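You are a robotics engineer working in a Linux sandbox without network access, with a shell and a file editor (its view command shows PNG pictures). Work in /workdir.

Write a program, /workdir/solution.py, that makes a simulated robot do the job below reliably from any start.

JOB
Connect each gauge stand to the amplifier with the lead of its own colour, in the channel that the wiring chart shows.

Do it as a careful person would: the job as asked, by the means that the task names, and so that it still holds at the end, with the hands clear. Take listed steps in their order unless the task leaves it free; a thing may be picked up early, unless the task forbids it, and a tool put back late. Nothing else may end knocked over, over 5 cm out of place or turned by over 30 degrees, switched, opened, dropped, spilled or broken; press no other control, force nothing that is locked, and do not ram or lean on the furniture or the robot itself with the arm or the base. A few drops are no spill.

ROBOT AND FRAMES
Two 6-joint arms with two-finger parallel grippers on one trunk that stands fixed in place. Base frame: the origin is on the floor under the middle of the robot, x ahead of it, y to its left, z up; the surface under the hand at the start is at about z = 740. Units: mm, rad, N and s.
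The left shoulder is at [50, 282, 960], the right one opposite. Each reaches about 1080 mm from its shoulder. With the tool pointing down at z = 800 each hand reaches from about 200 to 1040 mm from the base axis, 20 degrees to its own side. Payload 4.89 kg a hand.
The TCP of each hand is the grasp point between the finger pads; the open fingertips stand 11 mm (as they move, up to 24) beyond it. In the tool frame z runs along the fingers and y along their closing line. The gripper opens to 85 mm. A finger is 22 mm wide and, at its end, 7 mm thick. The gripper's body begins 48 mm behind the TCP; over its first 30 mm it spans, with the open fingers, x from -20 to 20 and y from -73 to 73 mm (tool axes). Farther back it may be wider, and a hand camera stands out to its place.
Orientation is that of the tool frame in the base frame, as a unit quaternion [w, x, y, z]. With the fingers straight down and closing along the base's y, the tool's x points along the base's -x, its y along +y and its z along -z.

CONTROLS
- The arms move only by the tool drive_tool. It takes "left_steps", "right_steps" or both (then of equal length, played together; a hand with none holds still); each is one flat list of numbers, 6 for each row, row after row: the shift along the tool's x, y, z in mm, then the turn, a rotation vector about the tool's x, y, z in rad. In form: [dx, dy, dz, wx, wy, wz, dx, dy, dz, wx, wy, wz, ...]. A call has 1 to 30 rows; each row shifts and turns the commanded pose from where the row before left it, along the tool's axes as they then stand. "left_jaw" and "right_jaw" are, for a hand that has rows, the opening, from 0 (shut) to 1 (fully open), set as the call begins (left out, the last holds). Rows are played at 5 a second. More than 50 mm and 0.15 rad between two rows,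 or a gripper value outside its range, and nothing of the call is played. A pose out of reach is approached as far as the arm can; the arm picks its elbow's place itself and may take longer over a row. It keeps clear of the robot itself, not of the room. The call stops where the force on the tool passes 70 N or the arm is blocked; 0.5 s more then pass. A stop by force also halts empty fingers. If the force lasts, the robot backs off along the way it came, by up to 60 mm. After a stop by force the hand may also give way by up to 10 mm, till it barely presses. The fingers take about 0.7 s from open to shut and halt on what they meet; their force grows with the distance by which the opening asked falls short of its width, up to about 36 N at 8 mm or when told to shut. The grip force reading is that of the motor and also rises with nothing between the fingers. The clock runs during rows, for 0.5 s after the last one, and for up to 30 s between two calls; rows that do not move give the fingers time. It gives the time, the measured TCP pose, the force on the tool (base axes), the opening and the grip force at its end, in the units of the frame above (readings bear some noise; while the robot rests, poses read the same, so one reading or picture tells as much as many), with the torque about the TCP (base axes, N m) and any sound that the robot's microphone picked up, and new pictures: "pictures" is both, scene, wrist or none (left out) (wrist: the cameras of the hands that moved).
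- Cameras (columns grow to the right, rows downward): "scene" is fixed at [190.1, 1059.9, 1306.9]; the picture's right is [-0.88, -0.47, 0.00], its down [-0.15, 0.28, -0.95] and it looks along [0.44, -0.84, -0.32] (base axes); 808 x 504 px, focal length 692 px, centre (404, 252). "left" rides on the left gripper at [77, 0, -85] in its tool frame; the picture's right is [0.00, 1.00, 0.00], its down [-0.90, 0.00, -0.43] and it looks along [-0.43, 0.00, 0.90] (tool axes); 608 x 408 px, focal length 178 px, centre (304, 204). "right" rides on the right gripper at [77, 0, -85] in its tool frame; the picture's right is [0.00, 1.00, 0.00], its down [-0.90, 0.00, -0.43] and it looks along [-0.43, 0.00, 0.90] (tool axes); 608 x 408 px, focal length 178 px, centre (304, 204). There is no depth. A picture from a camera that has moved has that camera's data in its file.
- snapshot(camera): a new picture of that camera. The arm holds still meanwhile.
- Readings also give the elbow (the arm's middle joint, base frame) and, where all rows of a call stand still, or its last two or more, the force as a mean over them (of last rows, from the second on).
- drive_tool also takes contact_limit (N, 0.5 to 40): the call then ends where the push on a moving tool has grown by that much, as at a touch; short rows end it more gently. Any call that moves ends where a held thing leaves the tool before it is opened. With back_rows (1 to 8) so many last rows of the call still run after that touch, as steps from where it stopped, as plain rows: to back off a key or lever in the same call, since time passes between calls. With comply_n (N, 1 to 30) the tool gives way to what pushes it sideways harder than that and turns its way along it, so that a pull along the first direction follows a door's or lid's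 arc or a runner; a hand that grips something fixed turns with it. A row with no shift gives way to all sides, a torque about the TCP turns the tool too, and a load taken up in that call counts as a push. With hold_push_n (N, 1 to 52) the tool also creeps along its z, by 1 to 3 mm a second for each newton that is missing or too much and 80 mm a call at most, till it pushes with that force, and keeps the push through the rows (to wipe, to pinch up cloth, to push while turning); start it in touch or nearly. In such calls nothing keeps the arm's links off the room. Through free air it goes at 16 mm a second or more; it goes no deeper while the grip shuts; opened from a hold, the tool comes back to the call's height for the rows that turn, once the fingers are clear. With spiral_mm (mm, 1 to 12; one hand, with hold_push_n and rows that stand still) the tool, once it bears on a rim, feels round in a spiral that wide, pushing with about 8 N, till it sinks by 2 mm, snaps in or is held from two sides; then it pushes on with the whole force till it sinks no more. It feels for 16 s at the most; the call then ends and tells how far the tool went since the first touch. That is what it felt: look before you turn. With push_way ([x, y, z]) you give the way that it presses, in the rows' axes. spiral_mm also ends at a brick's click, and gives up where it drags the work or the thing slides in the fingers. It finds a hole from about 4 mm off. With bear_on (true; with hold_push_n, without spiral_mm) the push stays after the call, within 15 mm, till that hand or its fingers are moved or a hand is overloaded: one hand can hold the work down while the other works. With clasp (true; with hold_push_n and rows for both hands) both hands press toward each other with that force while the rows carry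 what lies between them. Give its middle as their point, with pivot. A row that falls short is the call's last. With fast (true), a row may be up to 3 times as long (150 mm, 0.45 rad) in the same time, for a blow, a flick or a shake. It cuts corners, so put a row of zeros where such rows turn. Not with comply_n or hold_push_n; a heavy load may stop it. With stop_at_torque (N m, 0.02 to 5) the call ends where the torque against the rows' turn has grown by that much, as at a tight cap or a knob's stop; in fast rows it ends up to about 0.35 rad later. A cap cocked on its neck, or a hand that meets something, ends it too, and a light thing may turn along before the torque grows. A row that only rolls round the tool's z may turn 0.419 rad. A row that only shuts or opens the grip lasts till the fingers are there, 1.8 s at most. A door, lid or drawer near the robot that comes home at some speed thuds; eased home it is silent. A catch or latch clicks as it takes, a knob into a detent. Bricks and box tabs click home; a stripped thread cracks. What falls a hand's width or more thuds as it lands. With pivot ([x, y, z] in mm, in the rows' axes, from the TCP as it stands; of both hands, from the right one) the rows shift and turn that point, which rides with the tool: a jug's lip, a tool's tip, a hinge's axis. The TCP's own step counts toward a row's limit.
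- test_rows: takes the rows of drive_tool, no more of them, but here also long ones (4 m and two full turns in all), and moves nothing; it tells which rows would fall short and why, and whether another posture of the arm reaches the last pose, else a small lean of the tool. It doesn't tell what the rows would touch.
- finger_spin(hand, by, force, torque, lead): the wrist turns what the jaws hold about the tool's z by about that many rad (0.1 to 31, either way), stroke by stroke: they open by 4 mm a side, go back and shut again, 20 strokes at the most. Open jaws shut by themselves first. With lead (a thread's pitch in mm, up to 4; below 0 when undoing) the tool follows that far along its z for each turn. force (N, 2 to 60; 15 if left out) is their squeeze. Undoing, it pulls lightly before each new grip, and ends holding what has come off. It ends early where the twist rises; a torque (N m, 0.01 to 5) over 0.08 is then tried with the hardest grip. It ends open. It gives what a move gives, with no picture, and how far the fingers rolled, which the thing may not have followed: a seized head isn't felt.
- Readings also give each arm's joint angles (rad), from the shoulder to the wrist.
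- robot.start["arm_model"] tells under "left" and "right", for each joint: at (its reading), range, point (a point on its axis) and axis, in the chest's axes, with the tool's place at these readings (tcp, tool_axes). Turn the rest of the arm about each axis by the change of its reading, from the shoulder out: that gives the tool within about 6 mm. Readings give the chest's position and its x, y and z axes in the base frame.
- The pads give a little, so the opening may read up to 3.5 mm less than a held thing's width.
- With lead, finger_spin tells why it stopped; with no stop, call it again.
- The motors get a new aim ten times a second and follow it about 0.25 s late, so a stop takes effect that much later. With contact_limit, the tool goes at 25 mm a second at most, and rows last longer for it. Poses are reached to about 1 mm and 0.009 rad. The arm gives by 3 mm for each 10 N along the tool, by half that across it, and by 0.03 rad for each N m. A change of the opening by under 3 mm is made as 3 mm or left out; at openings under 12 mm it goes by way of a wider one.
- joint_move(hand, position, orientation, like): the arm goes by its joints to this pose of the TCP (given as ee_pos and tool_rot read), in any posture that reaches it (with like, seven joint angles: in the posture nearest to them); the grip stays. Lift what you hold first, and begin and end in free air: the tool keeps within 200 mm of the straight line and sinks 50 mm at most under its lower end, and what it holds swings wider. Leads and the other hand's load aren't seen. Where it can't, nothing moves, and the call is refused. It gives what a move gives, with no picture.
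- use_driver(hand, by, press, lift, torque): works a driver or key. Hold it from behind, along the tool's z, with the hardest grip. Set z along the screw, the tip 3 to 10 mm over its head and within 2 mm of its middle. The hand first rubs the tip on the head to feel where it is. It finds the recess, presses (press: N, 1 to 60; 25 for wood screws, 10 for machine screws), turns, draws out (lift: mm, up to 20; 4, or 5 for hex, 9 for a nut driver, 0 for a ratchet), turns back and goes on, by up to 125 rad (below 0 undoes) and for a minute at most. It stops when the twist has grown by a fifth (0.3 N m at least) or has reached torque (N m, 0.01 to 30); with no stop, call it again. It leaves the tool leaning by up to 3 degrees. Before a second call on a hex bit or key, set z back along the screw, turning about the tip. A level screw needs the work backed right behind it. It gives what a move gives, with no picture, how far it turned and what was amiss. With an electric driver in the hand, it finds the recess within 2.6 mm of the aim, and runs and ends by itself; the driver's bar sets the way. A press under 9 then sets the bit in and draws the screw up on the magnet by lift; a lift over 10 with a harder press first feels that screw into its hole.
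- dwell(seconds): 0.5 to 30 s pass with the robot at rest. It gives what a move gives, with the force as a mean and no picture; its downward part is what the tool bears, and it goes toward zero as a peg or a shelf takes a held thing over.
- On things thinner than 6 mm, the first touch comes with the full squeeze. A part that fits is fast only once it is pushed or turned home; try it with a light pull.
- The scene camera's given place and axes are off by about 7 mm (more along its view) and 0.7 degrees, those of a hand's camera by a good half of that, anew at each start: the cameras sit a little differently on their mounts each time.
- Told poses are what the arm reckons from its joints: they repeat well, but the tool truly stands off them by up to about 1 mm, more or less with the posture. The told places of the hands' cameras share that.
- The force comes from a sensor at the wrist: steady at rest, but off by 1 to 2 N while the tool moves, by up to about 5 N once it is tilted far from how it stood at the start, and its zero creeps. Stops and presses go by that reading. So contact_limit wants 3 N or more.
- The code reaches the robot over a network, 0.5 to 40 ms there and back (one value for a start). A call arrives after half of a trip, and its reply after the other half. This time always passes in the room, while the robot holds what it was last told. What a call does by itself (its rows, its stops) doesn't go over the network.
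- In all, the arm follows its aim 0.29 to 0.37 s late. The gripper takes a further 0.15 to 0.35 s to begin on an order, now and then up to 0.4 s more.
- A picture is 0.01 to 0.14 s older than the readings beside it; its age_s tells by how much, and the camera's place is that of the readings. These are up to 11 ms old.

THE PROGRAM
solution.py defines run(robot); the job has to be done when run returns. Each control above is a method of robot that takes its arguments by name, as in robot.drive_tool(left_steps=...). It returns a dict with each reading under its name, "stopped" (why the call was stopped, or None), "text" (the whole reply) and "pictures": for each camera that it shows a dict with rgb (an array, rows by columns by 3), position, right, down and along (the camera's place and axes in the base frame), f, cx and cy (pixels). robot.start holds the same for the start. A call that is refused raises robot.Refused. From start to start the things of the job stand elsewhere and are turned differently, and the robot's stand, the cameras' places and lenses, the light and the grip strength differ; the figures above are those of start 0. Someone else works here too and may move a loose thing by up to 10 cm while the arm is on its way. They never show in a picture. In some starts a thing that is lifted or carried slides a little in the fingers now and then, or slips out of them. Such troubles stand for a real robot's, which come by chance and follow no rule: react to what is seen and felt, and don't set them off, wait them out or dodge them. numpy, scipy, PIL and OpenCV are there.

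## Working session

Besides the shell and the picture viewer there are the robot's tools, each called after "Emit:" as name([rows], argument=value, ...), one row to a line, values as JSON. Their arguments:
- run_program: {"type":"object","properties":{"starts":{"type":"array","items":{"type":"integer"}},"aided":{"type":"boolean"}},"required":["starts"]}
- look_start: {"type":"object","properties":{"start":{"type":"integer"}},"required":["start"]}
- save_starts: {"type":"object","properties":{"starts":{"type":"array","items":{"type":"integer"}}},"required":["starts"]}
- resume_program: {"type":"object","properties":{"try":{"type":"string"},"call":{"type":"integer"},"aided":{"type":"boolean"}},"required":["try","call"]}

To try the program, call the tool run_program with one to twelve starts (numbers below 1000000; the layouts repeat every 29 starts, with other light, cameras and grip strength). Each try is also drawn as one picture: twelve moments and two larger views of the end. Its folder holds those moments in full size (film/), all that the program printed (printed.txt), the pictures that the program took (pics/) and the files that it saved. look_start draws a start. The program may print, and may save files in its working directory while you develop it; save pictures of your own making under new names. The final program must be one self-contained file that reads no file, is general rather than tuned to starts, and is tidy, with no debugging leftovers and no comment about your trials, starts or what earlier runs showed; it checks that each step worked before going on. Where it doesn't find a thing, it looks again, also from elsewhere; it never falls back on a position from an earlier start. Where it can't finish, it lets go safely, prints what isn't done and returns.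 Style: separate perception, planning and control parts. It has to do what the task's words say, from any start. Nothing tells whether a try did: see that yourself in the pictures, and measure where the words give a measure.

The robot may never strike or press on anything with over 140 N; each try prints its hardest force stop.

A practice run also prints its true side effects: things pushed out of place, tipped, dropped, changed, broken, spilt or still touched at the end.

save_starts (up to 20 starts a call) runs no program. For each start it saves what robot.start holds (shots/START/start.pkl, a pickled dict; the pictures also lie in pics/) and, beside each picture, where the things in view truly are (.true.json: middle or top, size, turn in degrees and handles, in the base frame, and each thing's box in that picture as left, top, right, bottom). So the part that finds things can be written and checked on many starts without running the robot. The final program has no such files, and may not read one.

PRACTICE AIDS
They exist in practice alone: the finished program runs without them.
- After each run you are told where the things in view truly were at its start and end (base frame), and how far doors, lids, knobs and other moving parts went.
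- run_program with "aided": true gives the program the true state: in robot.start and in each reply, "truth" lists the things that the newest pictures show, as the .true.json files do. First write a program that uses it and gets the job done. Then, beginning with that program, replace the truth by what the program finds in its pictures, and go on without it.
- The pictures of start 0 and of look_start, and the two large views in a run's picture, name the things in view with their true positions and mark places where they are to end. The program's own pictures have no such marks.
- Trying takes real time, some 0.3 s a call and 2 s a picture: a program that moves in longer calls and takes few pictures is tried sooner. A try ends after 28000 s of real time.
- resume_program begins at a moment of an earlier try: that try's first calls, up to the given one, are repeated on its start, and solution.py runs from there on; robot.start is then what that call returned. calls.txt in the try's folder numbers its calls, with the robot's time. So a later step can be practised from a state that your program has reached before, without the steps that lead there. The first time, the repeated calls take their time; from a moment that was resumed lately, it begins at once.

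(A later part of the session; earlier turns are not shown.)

Emit:
run_program(starts=[420,421,422,423,424,425,426,427,428,429,430,431])

```text
start 420: the program ran to its end; ended at 1045 s after 482 calls; force stops 0; side effects: none; picture: runs/032_start420/film.png
truly, at the start (base frame, mm): red lead middle [586.0, -274.0, 741.0]; red plug middle [610.0, -120.0, 747.0], turned -18.0 degrees; red plug middle [650.0, -133.0, 747.0], turned -18.0 degrees; blue lead middle [729.0, 192.0, 743.0]; blue plug middle [699.0, 39.0, 747.0], turned 2.0 degrees; blue plug middle [741.0, 36.0, 747.0], turned 174.0 degrees; yellow lead middle [646.0, 225.0, 743.0]; yellow plug middle [606.0, 75.0, 747.0], turned 166.0 degrees; yellow plug middle [648.0, 70.0, 747.0], turned -3.0 degrees; green lead middle [722.0, -296.0, 743.0]; green plug middle [701.0, -142.0, 747.0], turned 6.0 degrees; green plug middle [743.0, -142.0, 747.0], turned 177.0 degrees; gauge stand middle [827.0, 135.0, 834.0], turned -99.0 degrees; gauge stand middle [852.0, -250.0, 834.0], turned -107.0 degrees; gauge stand middle [942.0, 259.0, 834.0], turned -74.0 degrees; gauge stand middle [842.0, -368.0, 834.0], turned -90.0 degrees
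truly, at the end (base frame, mm): red lead middle [714.0, 112.0, 766.0]; red plug middle [773.0, -24.0, 785.0], turned -79.0 degrees; red plug middle [881.0, 242.0, 785.0], turned -79.0 degrees; blue lead middle [651.0, 0.0, 759.0]; blue plug middle [785.0, -123.0, 785.0], turned -84.0 degrees; blue plug middle [764.0, 145.0, 785.0], turned 83.0 degrees; yellow lead middle [657.0, -103.0, 764.0]; yellow plug middle [767.0, 26.0, 785.0], turned -136.0 degrees; yellow plug middle [791.0, -231.0, 785.0], turned 109.0 degrees; green lead middle [650.0, -227.0, 769.0]; green plug middle [778.0, -74.0, 785.0], turned -84.0 degrees; green plug middle [778.0, -367.0, 785.0], turned -75.0 degrees; gauge stand middle [842.0, -368.0, 834.0], turned -90.0 degrees
All four stands are connected.

start 421: the program ran to its end; ended at 840 s after 369 calls; force stops 0; side effects: none; picture: runs/032_start421/film.png
truly, at the start (base frame, mm): red lead middle [598.0, -360.0, 743.0]; red plug middle [613.0, -205.0, 747.0], turned -12.0 degrees; red plug middle [654.0, -215.0, 747.0], turned -11.0 degrees; blue lead middle [723.0, 258.0, 743.0]; blue plug middle [701.0, 103.0, 747.0], turned 5.0 degrees; blue plug middle [743.0, 103.0, 747.0], turned 177.0 degrees; yellow lead middle [605.0, 100.0, 742.0]; yellow plug middle [667.0, -43.0, 747.0], turned -149.0 degrees; yellow plug middle [703.0, -20.0, 747.0], turned -149.0 degrees; green lead middle [755.0, -305.0, 743.0]; green plug middle [700.0, -159.0, 747.0], turned 19.0 degrees; green plug middle [741.0, -150.0, 747.0], turned -170.0 degrees; gauge stand middle [819.0, 252.0, 834.0], turned -74.0 degrees
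truly, at the end (base frame, mm): red lead middle [656.0, 77.0, 770.0]; red plug middle [800.0, -35.0, 785.0], turned -96.0 degrees; red plug middle [758.0, 234.0, 785.0], turned 108.0 degrees; blue lead middle [642.0, 8.0, 759.0]; blue plug middle [781.0, -133.0, 785.0], turned -101.0 degrees; blue plug middle [776.0, 126.0, 785.0], turned 91.0 degrees; yellow lead middle [693.0, -102.0, 770.0]; yellow plug middle [809.0, 14.0, 785.0], turned -106.0 degrees; yellow plug middle [820.0, -241.0, 785.0], turned 83.0 degrees; green lead middle [669.0, -218.0, 772.0]; green plug middle [790.0, -84.0, 785.0], turned -103.0 degrees; green plug middle [802.0, -359.0, 785.0], turned -96.0 degrees; gauge stand middle [819.0, 252.0, 834.0], turned -74.0 degrees; gauge stand middle [865.0, -367.0, 834.0], turned -97.0 degrees
All four stands are connected.

start 422: the program ran to its end; ended at 878 s after 417 calls; force stops 0; side effects: none; picture: runs/032_start422/film.png
truly, at the start (base frame, mm): red lead middle [729.0, -155.0, 743.0]; red plug middle [725.0, 1.0, 747.0], turned -1.0 degrees; red plug middle [767.0, -3.0, 747.0], turned 0.0 degrees; blue lead middle [809.0, 285.0, 743.0]; blue plug middle [799.0, 130.0, 747.0], turned 10.0 degrees; blue plug middle [841.0, 133.0, 747.0], turned -178.0 degrees; yellow lead middle [706.0, 318.0, 743.0]; yellow plug middle [705.0, 162.0, 747.0], turned -179.0 degrees; yellow plug middle [747.0, 168.0, 747.0], turned 12.0 degrees; green lead middle [813.0, -201.0, 743.0]; green plug middle [804.0, -46.0, 747.0], turned 2.0 degrees; green plug middle [846.0, -49.0, 747.0], turned 173.0 degrees; gauge stand middle [982.0, -241.0, 834.0], turned -97.0 degrees; gauge stand middle [941.0, -129.0, 834.0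], turned -90.0 degrees; gauge stand middle [929.0, 224.0, 834.0], turned -79.0 degrees
truly, at the end (base frame, mm): red lead middle [774.0, 223.0, 765.0]; red plug middle [868.0, 72.0, 785.0], turned -79.0 degrees; red plug middle [901.0, 359.0, 785.0], turned 85.0 degrees; blue lead middle [729.0, 85.0, 757.0]; blue plug middle [869.0, -28.0, 785.0], turned -157.0 degrees; blue plug middle [867.0, 212.0, 785.0], turned -82.0 degrees; yellow lead middle [752.0, -5.0, 764.0]; yellow plug middle [868.0, 122.0, 785.0], turned 103.0 degrees; yellow plug middle [878.0, -129.0, 785.0], turned 93.0 degrees; green lead middle [758.0, -114.0, 759.0]; green plug middle [868.0, 22.0, 785.0], turned -86.0 degrees; green plug middle [918.0, -233.0, 785.0], turned -81.0 degrees
All four stands are connected.

start 423: the program ran to its end; ended at 1265 s after 568 calls; force stops 0; side effects: none; picture: runs/032_start423/film.png
truly, at the start (base frame, mm): red lead middle [650.0, -222.0, 743.0]; red plug middle [668.0, -67.0, 747.0], turned -13.0 degrees; red plug middle [708.0, -78.0, 747.0], turned -13.0 degrees; blue lead middle [774.0, 220.0, 743.0]; blue plug middle [754.0, 66.0, 747.0], turned -1.0 degrees; blue plug middle [795.0, 65.0, 747.0], turned 180.0 degrees; yellow lead middle [674.0, 256.0, 745.0]; yellow plug middle [637.0, 107.0, 747.0], turned -21.0 degrees; yellow plug middle [692.0, 105.0, 747.0], turned 9.0 degrees; green lead middle [771.0, -361.0, 743.0]; green plug middle [798.0, -208.0, 747.0], turned -11.0 degrees; green plug middle [838.0, -221.0, 747.0], turned 160.0 degrees; gauge stand middle [906.0, -342.0, 834.0], turned -76.0 degrees
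truly, at the end (base frame, mm): red lead middle [724.0, 111.0, 762.0]; red plug middle [825.0, -21.0, 785.0], turned -68.0 degrees; red plug middle [854.0, 237.0, 785.0], turned 90.0 degrees; blue lead middle [729.0, -7.0, 762.0]; blue plug middle [833.0, -121.0, 785.0], turned 176.0 degrees; blue plug middle [867.0, 133.0, 785.0], turned -107.0 degrees; yellow lead middle [784.0, -46.0, 775.0]; yellow plug middle [893.0, -214.0, 785.0], turned -94.0 degrees; yellow plug middle [821.0, 29.0, 785.0], turned -84.0 degrees; green lead middle [708.0, -228.0, 760.0]; green plug middle [829.0, -71.0, 785.0], turned -69.0 degrees; green plug middle [844.0, -358.0, 785.0], turned 94.0 degrees
Trying again: the yellow lead caught on something.
Trying again: no grip was settled on.
Trying again: the yellow plug is not where it was.
Trying again: no grip was settled on.
Trying again: the yellow pin jams in its socket.
All four stands are connected.

start 424: the program ran to its end; ended at 980 s after 450 calls; force stops 0; side effects: none; picture: runs/032_start424/film.png
truly, at the start (base frame, mm): red lead middle [649.0, -304.0, 743.0]; red plug middle [664.0, -148.0, 747.0], turned -12.0 degrees; red plug middle [705.0, -158.0, 747.0], turned -2.0 degrees; blue lead middle [740.0, 227.0, 743.0]; blue plug middle [750.0, 71.0, 747.0], turned 17.0 degrees; blue plug middle [790.0, 79.0, 747.0], turned -171.0 degrees; yellow lead middle [666.0, 148.0, 743.0]; yellow plug middle [644.0, -6.0, 747.0], turned 173.0 degrees; yellow plug middle [687.0, -6.0, 747.0], turned 4.0 degrees; green lead middle [724.0, -208.0, 743.0]; green plug middle [738.0, -52.0, 747.0], turned -24.0 degrees; green plug middle [774.0, -74.0, 747.0], turned 146.0 degrees; gauge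 stand middle [918.0, 128.0, 834.0], turned -104.0 degrees
truly, at the end (base frame, mm): red lead middle [740.0, 131.0, 770.0]; red plug middle [843.0, -24.0, 785.0], turned -90.0 degrees; red plug middle [881.0, 264.0, 785.0], turned -101.0 degrees; blue lead middle [717.0, 23.0, 758.0]; blue plug middle [840.0, -124.0, 785.0], turned -93.0 degrees; blue plug middle [855.0, 144.0, 785.0], turned -112.0 degrees; yellow lead middle [722.0, -102.0, 764.0]; yellow plug middle [844.0, 25.0, 785.0], turned -162.0 degrees; yellow plug middle [835.0, -237.0, 785.0], turned 93.0 degrees; green lead middle [706.0, -209.0, 759.0]; green plug middle [841.0, -75.0, 785.0], turned -87.0 degrees; green plug middle [831.0, -351.0, 785.0], turned 54.0 degrees
All four stands are connected.

start 425: the program ran to its end; ended at 737 s after 348 calls; force stops 0; side effects: none; picture: runs/032_start425/film.png
truly, at the start (base frame, mm): red lead middle [779.0, -410.0, 743.0]; red plug middle [711.0, -270.0, 747.0], turned 24.0 degrees; red plug middle [751.0, -257.0, 747.0], turned 24.0 degrees; blue lead middle [824.0, 160.0, 743.0]; blue plug middle [802.0, 6.0, 747.0], turned 5.0 degrees; blue plug middle [844.0, 5.0, 747.0], turned 178.0 degrees; yellow lead middle [716.0, 201.0, 743.0]; yellow plug middle [721.0, 46.0, 747.0], turned -177.0 degrees; yellow plug middle [763.0, 53.0, 747.0], turned 14.0 degrees; green lead middle [818.0, -254.0, 743.0]; green plug middle [787.0, -101.0, 747.0], turned 10.0 degrees; green plug middle [829.0, -99.0, 747.0], turned -179.0 degrees
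truly, at the end (base frame, mm): red lead middle [754.0, 51.0, 764.0]; red plug middle [876.0, -78.0, 785.0], turned -78.0 degrees; red plug middle [853.0, 210.0, 785.0], turned 101.0 degrees; blue lead middle [771.0, -48.0, 760.0]; blue plug middle [885.0, -178.0, 785.0], turned -87.0 degrees; blue plug middle [928.0, 76.0, 785.0], turned -90.0 degrees; yellow lead middle [772.0, -151.0, 764.0]; yellow plug middle [870.0, -29.0, 785.0], turned 130.0 degrees; yellow plug middle [920.0, -263.0, 785.0], turned 65.0 degrees; green lead middle [757.0, -274.0, 759.0]; green plug middle [880.0, -128.0, 785.0], turned -81.0 degrees; green plug middle [899.0, -408.0, 785.0], turned 83.0 degrees
All four stands are connected.

start 426: the program ran to its end; ended at 980 s after 437 calls; force stops 0; side effects: none; picture: runs/032_start426/film.png
truly, at the start (base frame, mm): red lead middle [655.0, -374.0, 744.0]; red plug middle [612.0, -228.0, 747.0], turned -178.0 degrees; red plug middle [652.0, -215.0, 747.0], turned -166.0 degrees; blue lead middle [725.0, 221.0, 743.0]; blue plug middle [707.0, 67.0, 747.0], turned 8.0 degrees; blue plug middle [748.0, 67.0, 747.0], turned 178.0 degrees; yellow lead middle [668.0, 128.0, 743.0]; yellow plug middle [619.0, -14.0, 747.0], turned 155.0 degrees; yellow plug middle [658.0, -29.0, 747.0], turned -19.0 degrees; green lead middle [678.0, -328.0, 744.0]; green plug middle [705.0, -178.0, 747.0], turned 161.0 degrees; green plug middle [745.0, -184.0, 747.0], turned -17.0 degrees; gauge stand middle [834.0, 255.0, 834.0], turned -94.0 degrees; gauge stand middle [844.0, 125.0, 834.0], turned -99.0 degrees; gauge stand middle [851.0, -243.0, 834.0], turned -84.0 degrees; gauge stand middle [840.0, -348.0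, 834.0], turned -94.0 degrees
truly, at the end (base frame, mm): red lead middle [651.0, 115.0, 771.0]; red plug middle [772.0, -25.0, 785.0], turned -89.0 degrees; red plug middle [770.0, 259.0, 785.0], turned 88.0 degrees; blue lead middle [643.0, 12.0, 759.0]; blue plug middle [773.0, -125.0, 785.0], turned -92.0 degrees; blue plug middle [781.0, 135.0, 785.0], turned -100.0 degrees; yellow lead middle [655.0, -115.0, 770.0]; yellow plug middle [773.0, 25.0, 785.0], turned -95.0 degrees; yellow plug middle [787.0, -250.0, 785.0], turned 101.0 degrees; green lead middle [649.0, -203.0, 771.0]; green plug middle [772.0, -75.0, 785.0], turned 90.0 degrees; green plug middle [777.0, -343.0, 785.0], turned 89.0 degrees; gauge stand middle [840.0, -348.0, 834.0], turned -94.0 degrees; gauge stand middle [834.0, 255.0, 834.0], turned -94.0 degrees
All four stands are connected.

start 427: the program ran to its end; ended at 882 s after 417 calls; force stops 0; side effects: none; picture: runs/032_start427/film.png
truly, at the start (base frame, mm): red lead middle [755.0, -221.0, 743.0]; red plug middle [718.0, -69.0, 747.0], turned 12.0 degrees; red plug middle [760.0, -65.0, 747.0], turned 12.0 degrees; blue lead middle [844.0, 248.0, 743.0]; blue plug middle [808.0, 97.0, 747.0], turned 0.0 degrees; blue plug middle [850.0, 93.0, 747.0], turned 172.0 degrees; yellow lead middle [785.0, 363.0, 743.0]; yellow plug middle [713.0, 225.0, 747.0], turned 153.0 degrees; yellow plug middle [753.0, 210.0, 747.0], turned -16.0 degrees; green lead middle [841.0, -202.0, 743.0]; green plug middle [803.0, -55.0, 747.0], turned 17.0 degrees; green plug middle [844.0, -44.0, 747.0], turned -167.0 degrees; gauge stand middle [934.0, -269.0, 834.0], turned -98.0 degrees; gauge stand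 middle [944.0, 224.0, 834.0], turned -99.0 degrees; gauge stand middle [950.0, 358.0, 834.0], turned -71.0 degrees; gauge stand middle [978.0, -129.0, 834.0], turned -74.0 degrees
truly, at the end (base frame, mm): red lead middle [762.0, 200.0, 764.0]; red plug middle [873.0, 75.0, 785.0], turned 47.0 degrees; red plug middle [890.0, 338.0, 785.0], turned 109.0 degrees; blue lead middle [743.0, 106.0, 758.0]; blue plug middle [872.0, -25.0, 785.0], turned -98.0 degrees; blue plug middle [882.0, 234.0, 785.0], turned 82.0 degrees; yellow lead middle [782.0, -25.0, 766.0]; yellow plug middle [873.0, 125.0, 785.0], turned 113.0 degrees; yellow plug middle [918.0, -146.0, 785.0], turned 106.0 degrees; green lead middle [793.0, -129.0, 765.0]; green plug middle [872.0, 25.0, 785.0], turned -93.0 degrees; green plug middle [870.0, -259.0, 785.0], turned 82.0 degrees
All four stands are connected.

start 428: the program ran to its end; ended at 913 s after 420 calls; force stops 0; side effects: none; picture: runs/032_start428/film.png
truly, at the start (base frame, mm): red lead middle [769.0, -92.0, 743.0]; red plug middle [720.0, 52.0, 747.0], turned 21.0 degrees; red plug middle [760.0, 66.0, 747.0], turned 20.0 degrees; blue lead middle [833.0, 312.0, 743.0]; blue plug middle [806.0, 158.0, 747.0], turned 4.0 degrees; blue plug middle [848.0, 157.0, 747.0], turned 176.0 degrees; yellow lead middle [747.0, 383.0, 743.0]; yellow plug middle [722.0, 229.0, 747.0], turned 172.0 degrees; yellow plug middle [764.0, 228.0, 747.0], turned 3.0 degrees; green lead middle [828.0, -199.0, 743.0]; green plug middle [799.0, -46.0, 747.0], turned 12.0 degrees; green plug middle [841.0, -44.0, 747.0], turned 179.0 degrees
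truly, at the end (base frame, mm): red lead middle [774.0, 270.0, 770.0]; red plug middle [874.0, 124.0, 785.0], turned -82.0 degrees; red plug middle [924.0, 406.0, 785.0], turned 93.0 degrees; blue lead middle [736.0, 148.0, 758.0]; blue plug middle [877.0, 24.0, 785.0], turned -98.0 degrees; blue plug middle [861.0, 290.0, 785.0], turned 97.0 degrees; yellow lead middle [757.0, 43.0, 765.0]; yellow plug middle [872.0, 173.0, 785.0], turned 115.0 degrees; yellow plug middle [881.0, -90.0, 785.0], turned 86.0 degrees; green lead middle [748.0, -71.0, 770.0]; green plug middle [875.0, 73.0, 785.0], turned -91.0 degrees; green plug middle [874.0, -217.0, 785.0], turned -97.0 degrees
All four stands are connected.

start 429: the program ran to its end; ended at 829 s after 410 calls; force stops 0; side effects: none; picture: runs/032_start429/film.png
truly, at the start (base frame, mm): red lead middle [702.0, -167.0, 743.0]; red plug middle [673.0, -14.0, 747.0], turned 9.0 degrees; red plug middle [715.0, -12.0, 747.0], turned 9.0 degrees; blue lead middle [786.0, 269.0, 743.0]; blue plug middle [749.0, 119.0, 747.0], turned -8.0 degrees; blue plug middle [790.0, 112.0, 747.0], turned 169.0 degrees; yellow lead middle [718.0, 370.0, 743.0]; yellow plug middle [685.0, 218.0, 747.0], turned 169.0 degrees; yellow plug middle [727.0, 214.0, 747.0], turned -1.0 degrees; green lead middle [772.0, -146.0, 743.0]; green plug middle [751.0, 8.0, 747.0], turned 6.0 degrees; green plug middle [793.0, 8.0, 747.0], turned 177.0 degrees; gauge stand middle [886.0, 268.0, 834.0], turned -98.0 degrees; gauge stand middle [873.0, 410.0, 834.0], turned -81.0 degrees; gauge stand middle [879.0, -78.0, 834.0], turned -100.0 degrees
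truly, at the end (base frame, mm): red lead middle [699.0, 252.0, 764.0]; red plug middle [816.0, 120.0, 785.0], turned -37.0 degrees; red plug middle [810.0, 400.0, 785.0], turned 95.0 degrees; blue lead middle [705.0, 152.0, 762.0]; blue plug middle [823.0, 276.0, 785.0], turned 93.0 degrees; blue plug middle [819.0, 20.0, 785.0], turned -89.0 degrees; yellow lead middle [690.0, 56.0, 762.0]; yellow plug middle [814.0, 170.0, 785.0], turned -111.0 degrees; yellow plug middle [816.0, -67.0, 785.0], turned 81.0 degrees; green lead middle [746.0, -68.0, 759.0]; green plug middle [818.0, 70.0, 785.0], turned -76.0 degrees; green plug middle [926.0, -178.0, 785.0], turned 62.0 degrees; gauge stand middle [873.0, 410.0, 834.0], turned -81.0 degrees
All four stands are connected.

start 430: the program ran to its end; ended at 820 s after 396 calls; force stops 0; side effects: none; picture: runs/032_start430/film.png
truly, at the start (base frame, mm): red lead middle [645.0, -268.0, 743.0]; red plug middle [618.0, -114.0, 747.0], turned 8.0 degrees; red plug middle [660.0, -113.0, 747.0], turned 9.0 degrees; blue lead middle [727.0, 253.0, 743.0]; blue plug middle [700.0, 100.0, 747.0], turned 3.0 degrees; blue plug middle [741.0, 98.0, 747.0], turned 176.0 degrees; yellow lead middle [643.0, 311.0, 743.0]; yellow plug middle [608.0, 159.0, 747.0], turned 168.0 degrees; yellow plug middle [650.0, 155.0, 747.0], turned -1.0 degrees; green lead middle [714.0, -161.0, 743.0]; green plug middle [694.0, -6.0, 747.0], turned 6.0 degrees; green plug middle [737.0, -7.0, 747.0], turned 177.0 degrees; gauge stand middle [844.0, -317.0, 834.0], turned -95.0 degrees; gauge stand middle [870.0, -203.0, 834.0], turned -102.0 degrees
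truly, at the end (base frame, mm): red lead middle [686.0, 161.0, 765.0]; red plug middle [767.0, 12.0, 785.0], turned 93.0 degrees; red plug middle [822.0, 301.0, 785.0], turned 93.0 degrees; blue lead middle [674.0, 51.0, 761.0]; blue plug middle [778.0, -87.0, 785.0], turned -89.0 degrees; blue plug middle [835.0, 179.0, 785.0], turned -93.0 degrees; yellow lead middle [665.0, -71.0, 764.0]; yellow plug middle [763.0, 62.0, 785.0], turned 157.0 degrees; yellow plug middle [808.0, -190.0, 785.0], turned 97.0 degrees; green lead middle [641.0, -174.0, 759.0]; green plug middle [772.0, -38.0, 785.0], turned -81.0 degrees; green plug middle [780.0, -311.0, 785.0], turned 82.0 degrees; gauge stand middle [844.0, -317.0, 834.0], turned -95.0 degrees
All four stands are connected.

start 431: the program ran to its end; ended at 895 s after 440 calls; force stops 0; side effects: none; picture: runs/032_start431/film.png
truly, at the start (base frame, mm): red lead middle [706.0, -181.0, 743.0]; red plug middle [657.0, -34.0, 747.0], turned 16.0 degrees; red plug middle [698.0, -26.0, 747.0], turned 17.0 degrees; blue lead middle [794.0, 331.0, 743.0]; blue plug middle [774.0, 182.0, 747.0], turned -7.0 degrees; blue plug middle [815.0, 175.0, 747.0], turned 169.0 degrees; yellow lead middle [679.0, 296.0, 743.0]; yellow plug middle [680.0, 141.0, 747.0], turned -179.0 degrees; yellow plug middle [721.0, 147.0, 747.0], turned 12.0 degrees; green lead middle [791.0, -117.0, 743.0]; green plug middle [755.0, 28.0, 747.0], turned 22.0 degrees; green plug middle [795.0, 41.0, 747.0], turned -164.0 degrees; gauge stand middle [908.0, 400.0, 834.0], turned -79.0 degrees; gauge stand middle [882.0, 280.0, 834.0], turned -77.0 degrees; gauge stand middle [875.0, -201.0, 834.0], turned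 -111.0 degrees; gauge stand middle [904.0, -70.0, 834.0], turned -83.0 degrees
truly, at the end (base frame, mm): red lead middle [722.0, 251.0, 764.0]; red plug middle [835.0, 123.0, 785.0], turned 77.0 degrees; red plug middle [845.0, 389.0, 785.0], turned 103.0 degrees; blue lead middle [693.0, 120.0, 759.0]; blue plug middle [836.0, 23.0, 785.0], turned 94.0 degrees; blue plug middle [821.0, 266.0, 785.0], turned 106.0 degrees; yellow lead middle [717.0, 44.0, 768.0]; yellow plug middle [835.0, 173.0, 785.0], turned -165.0 degrees; yellow plug middle [841.0, -77.0, 785.0], turned -93.0 degrees; green lead middle [696.0, -37.0, 773.0]; green plug middle [836.0, 73.0, 785.0], turned -91.0 degrees; green plug middle [815.0, -178.0, 785.0], turned 67.0 degrees
Trying again: the blue plug slipped out.
All four stands are connected.
```

```bash
cd /workdir; md5sum solution.py runs/032_start423/solution.py; python - <<'E'
import cv2,glob,numpy as np
rows=[]
for s in (423,431):
    fs=sorted(glob.glob(f'/workdir/runs/032_start{s}/pics/*.png'))[-2:]; print(fs)
    rows.append(np.hstack([cv2.resize(cv2.imread(f)[::-1,::-1][100:340,120:490],None,fx=2,fy=2,interpolation=cv2.INTER_CUBIC) for f in fs]))
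cv2.imwrite('/workdir/dev/end032.png',np.vstack(rows))
E
```

```text
f741459a9d8edae1805f85bba2b64a4a  solution.py
f741459a9d8edae1805f85bba2b64a4a  runs/032_start423/solution.py
['/workdir/runs/032_start423/pics/613_left.png', '/workdir/runs/032_start423/pics/614_right.png']
['/workdir/runs/032_start431/pics/481_left.png', '/workdir/runs/032_start431/pics/482_right.png']
```

View /workdir/runs/032_start423/film.png

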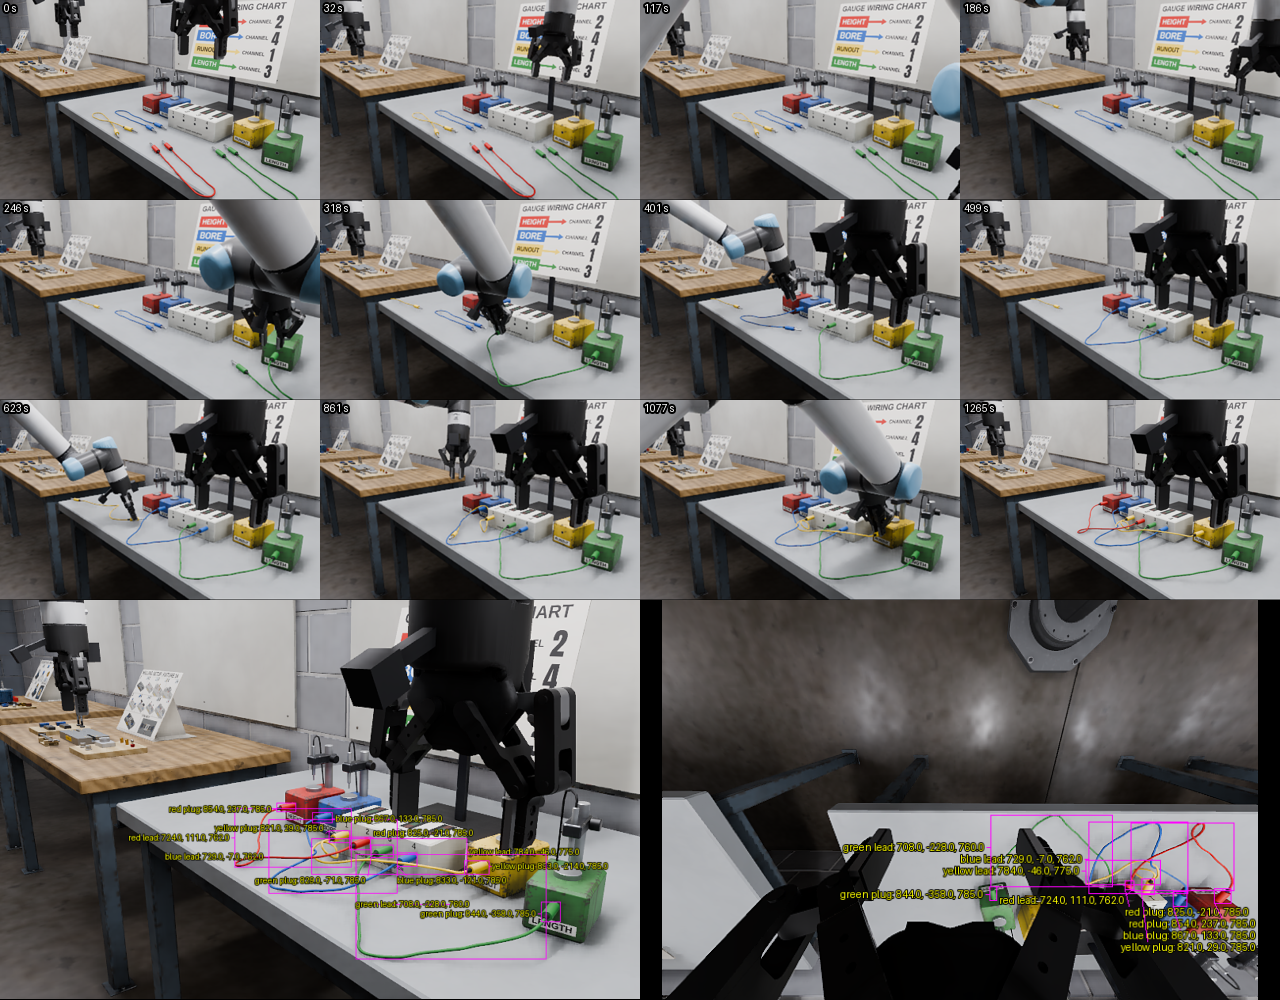

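View /workdir/dev/end032.png

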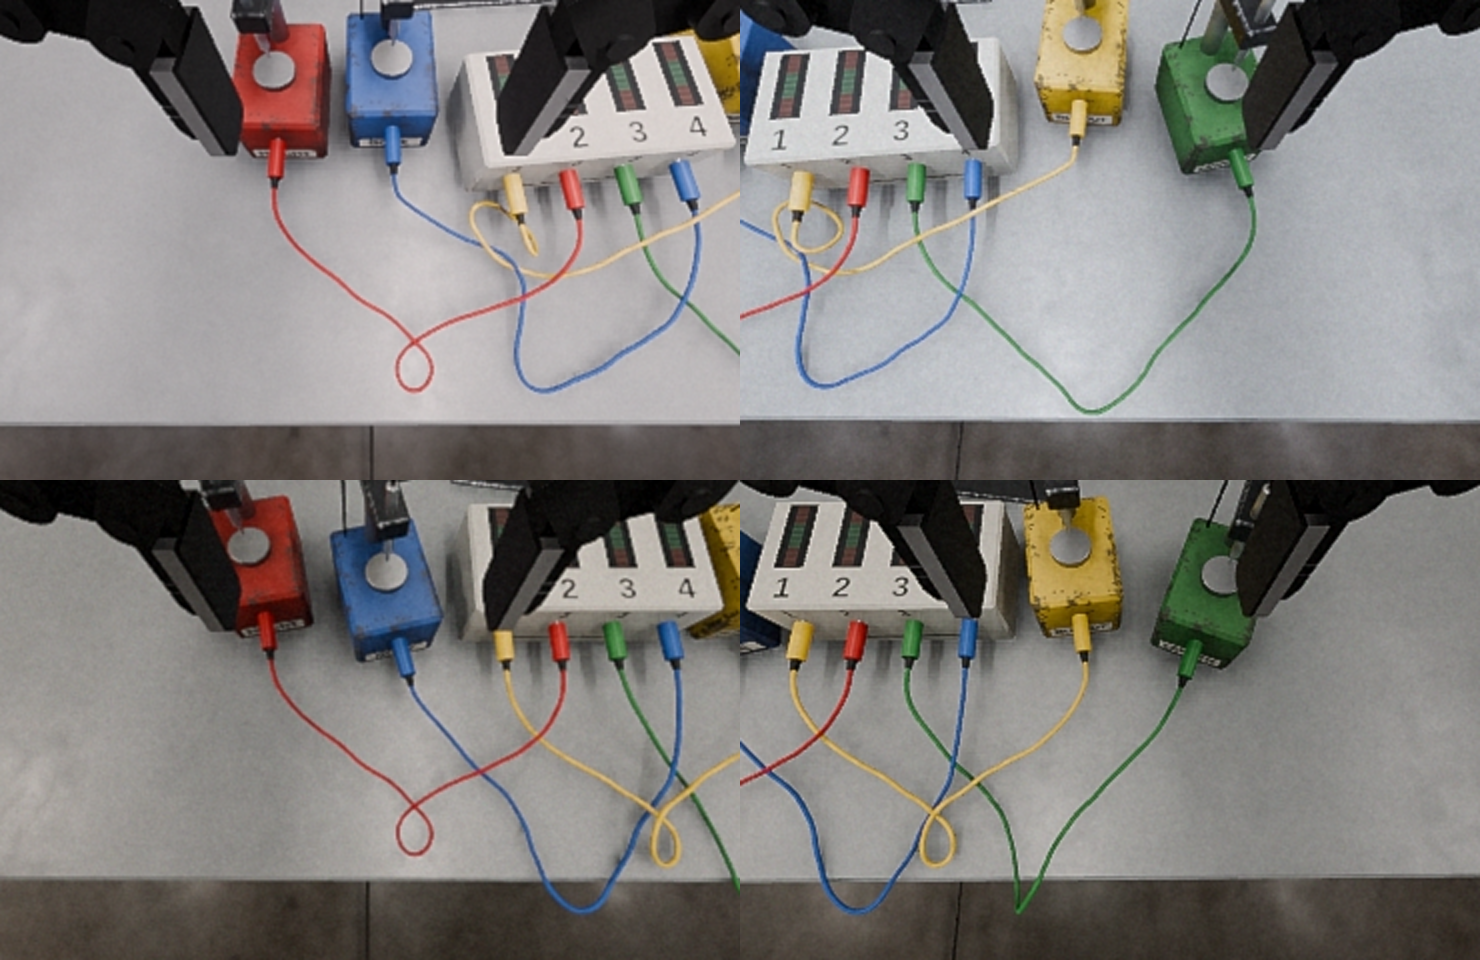

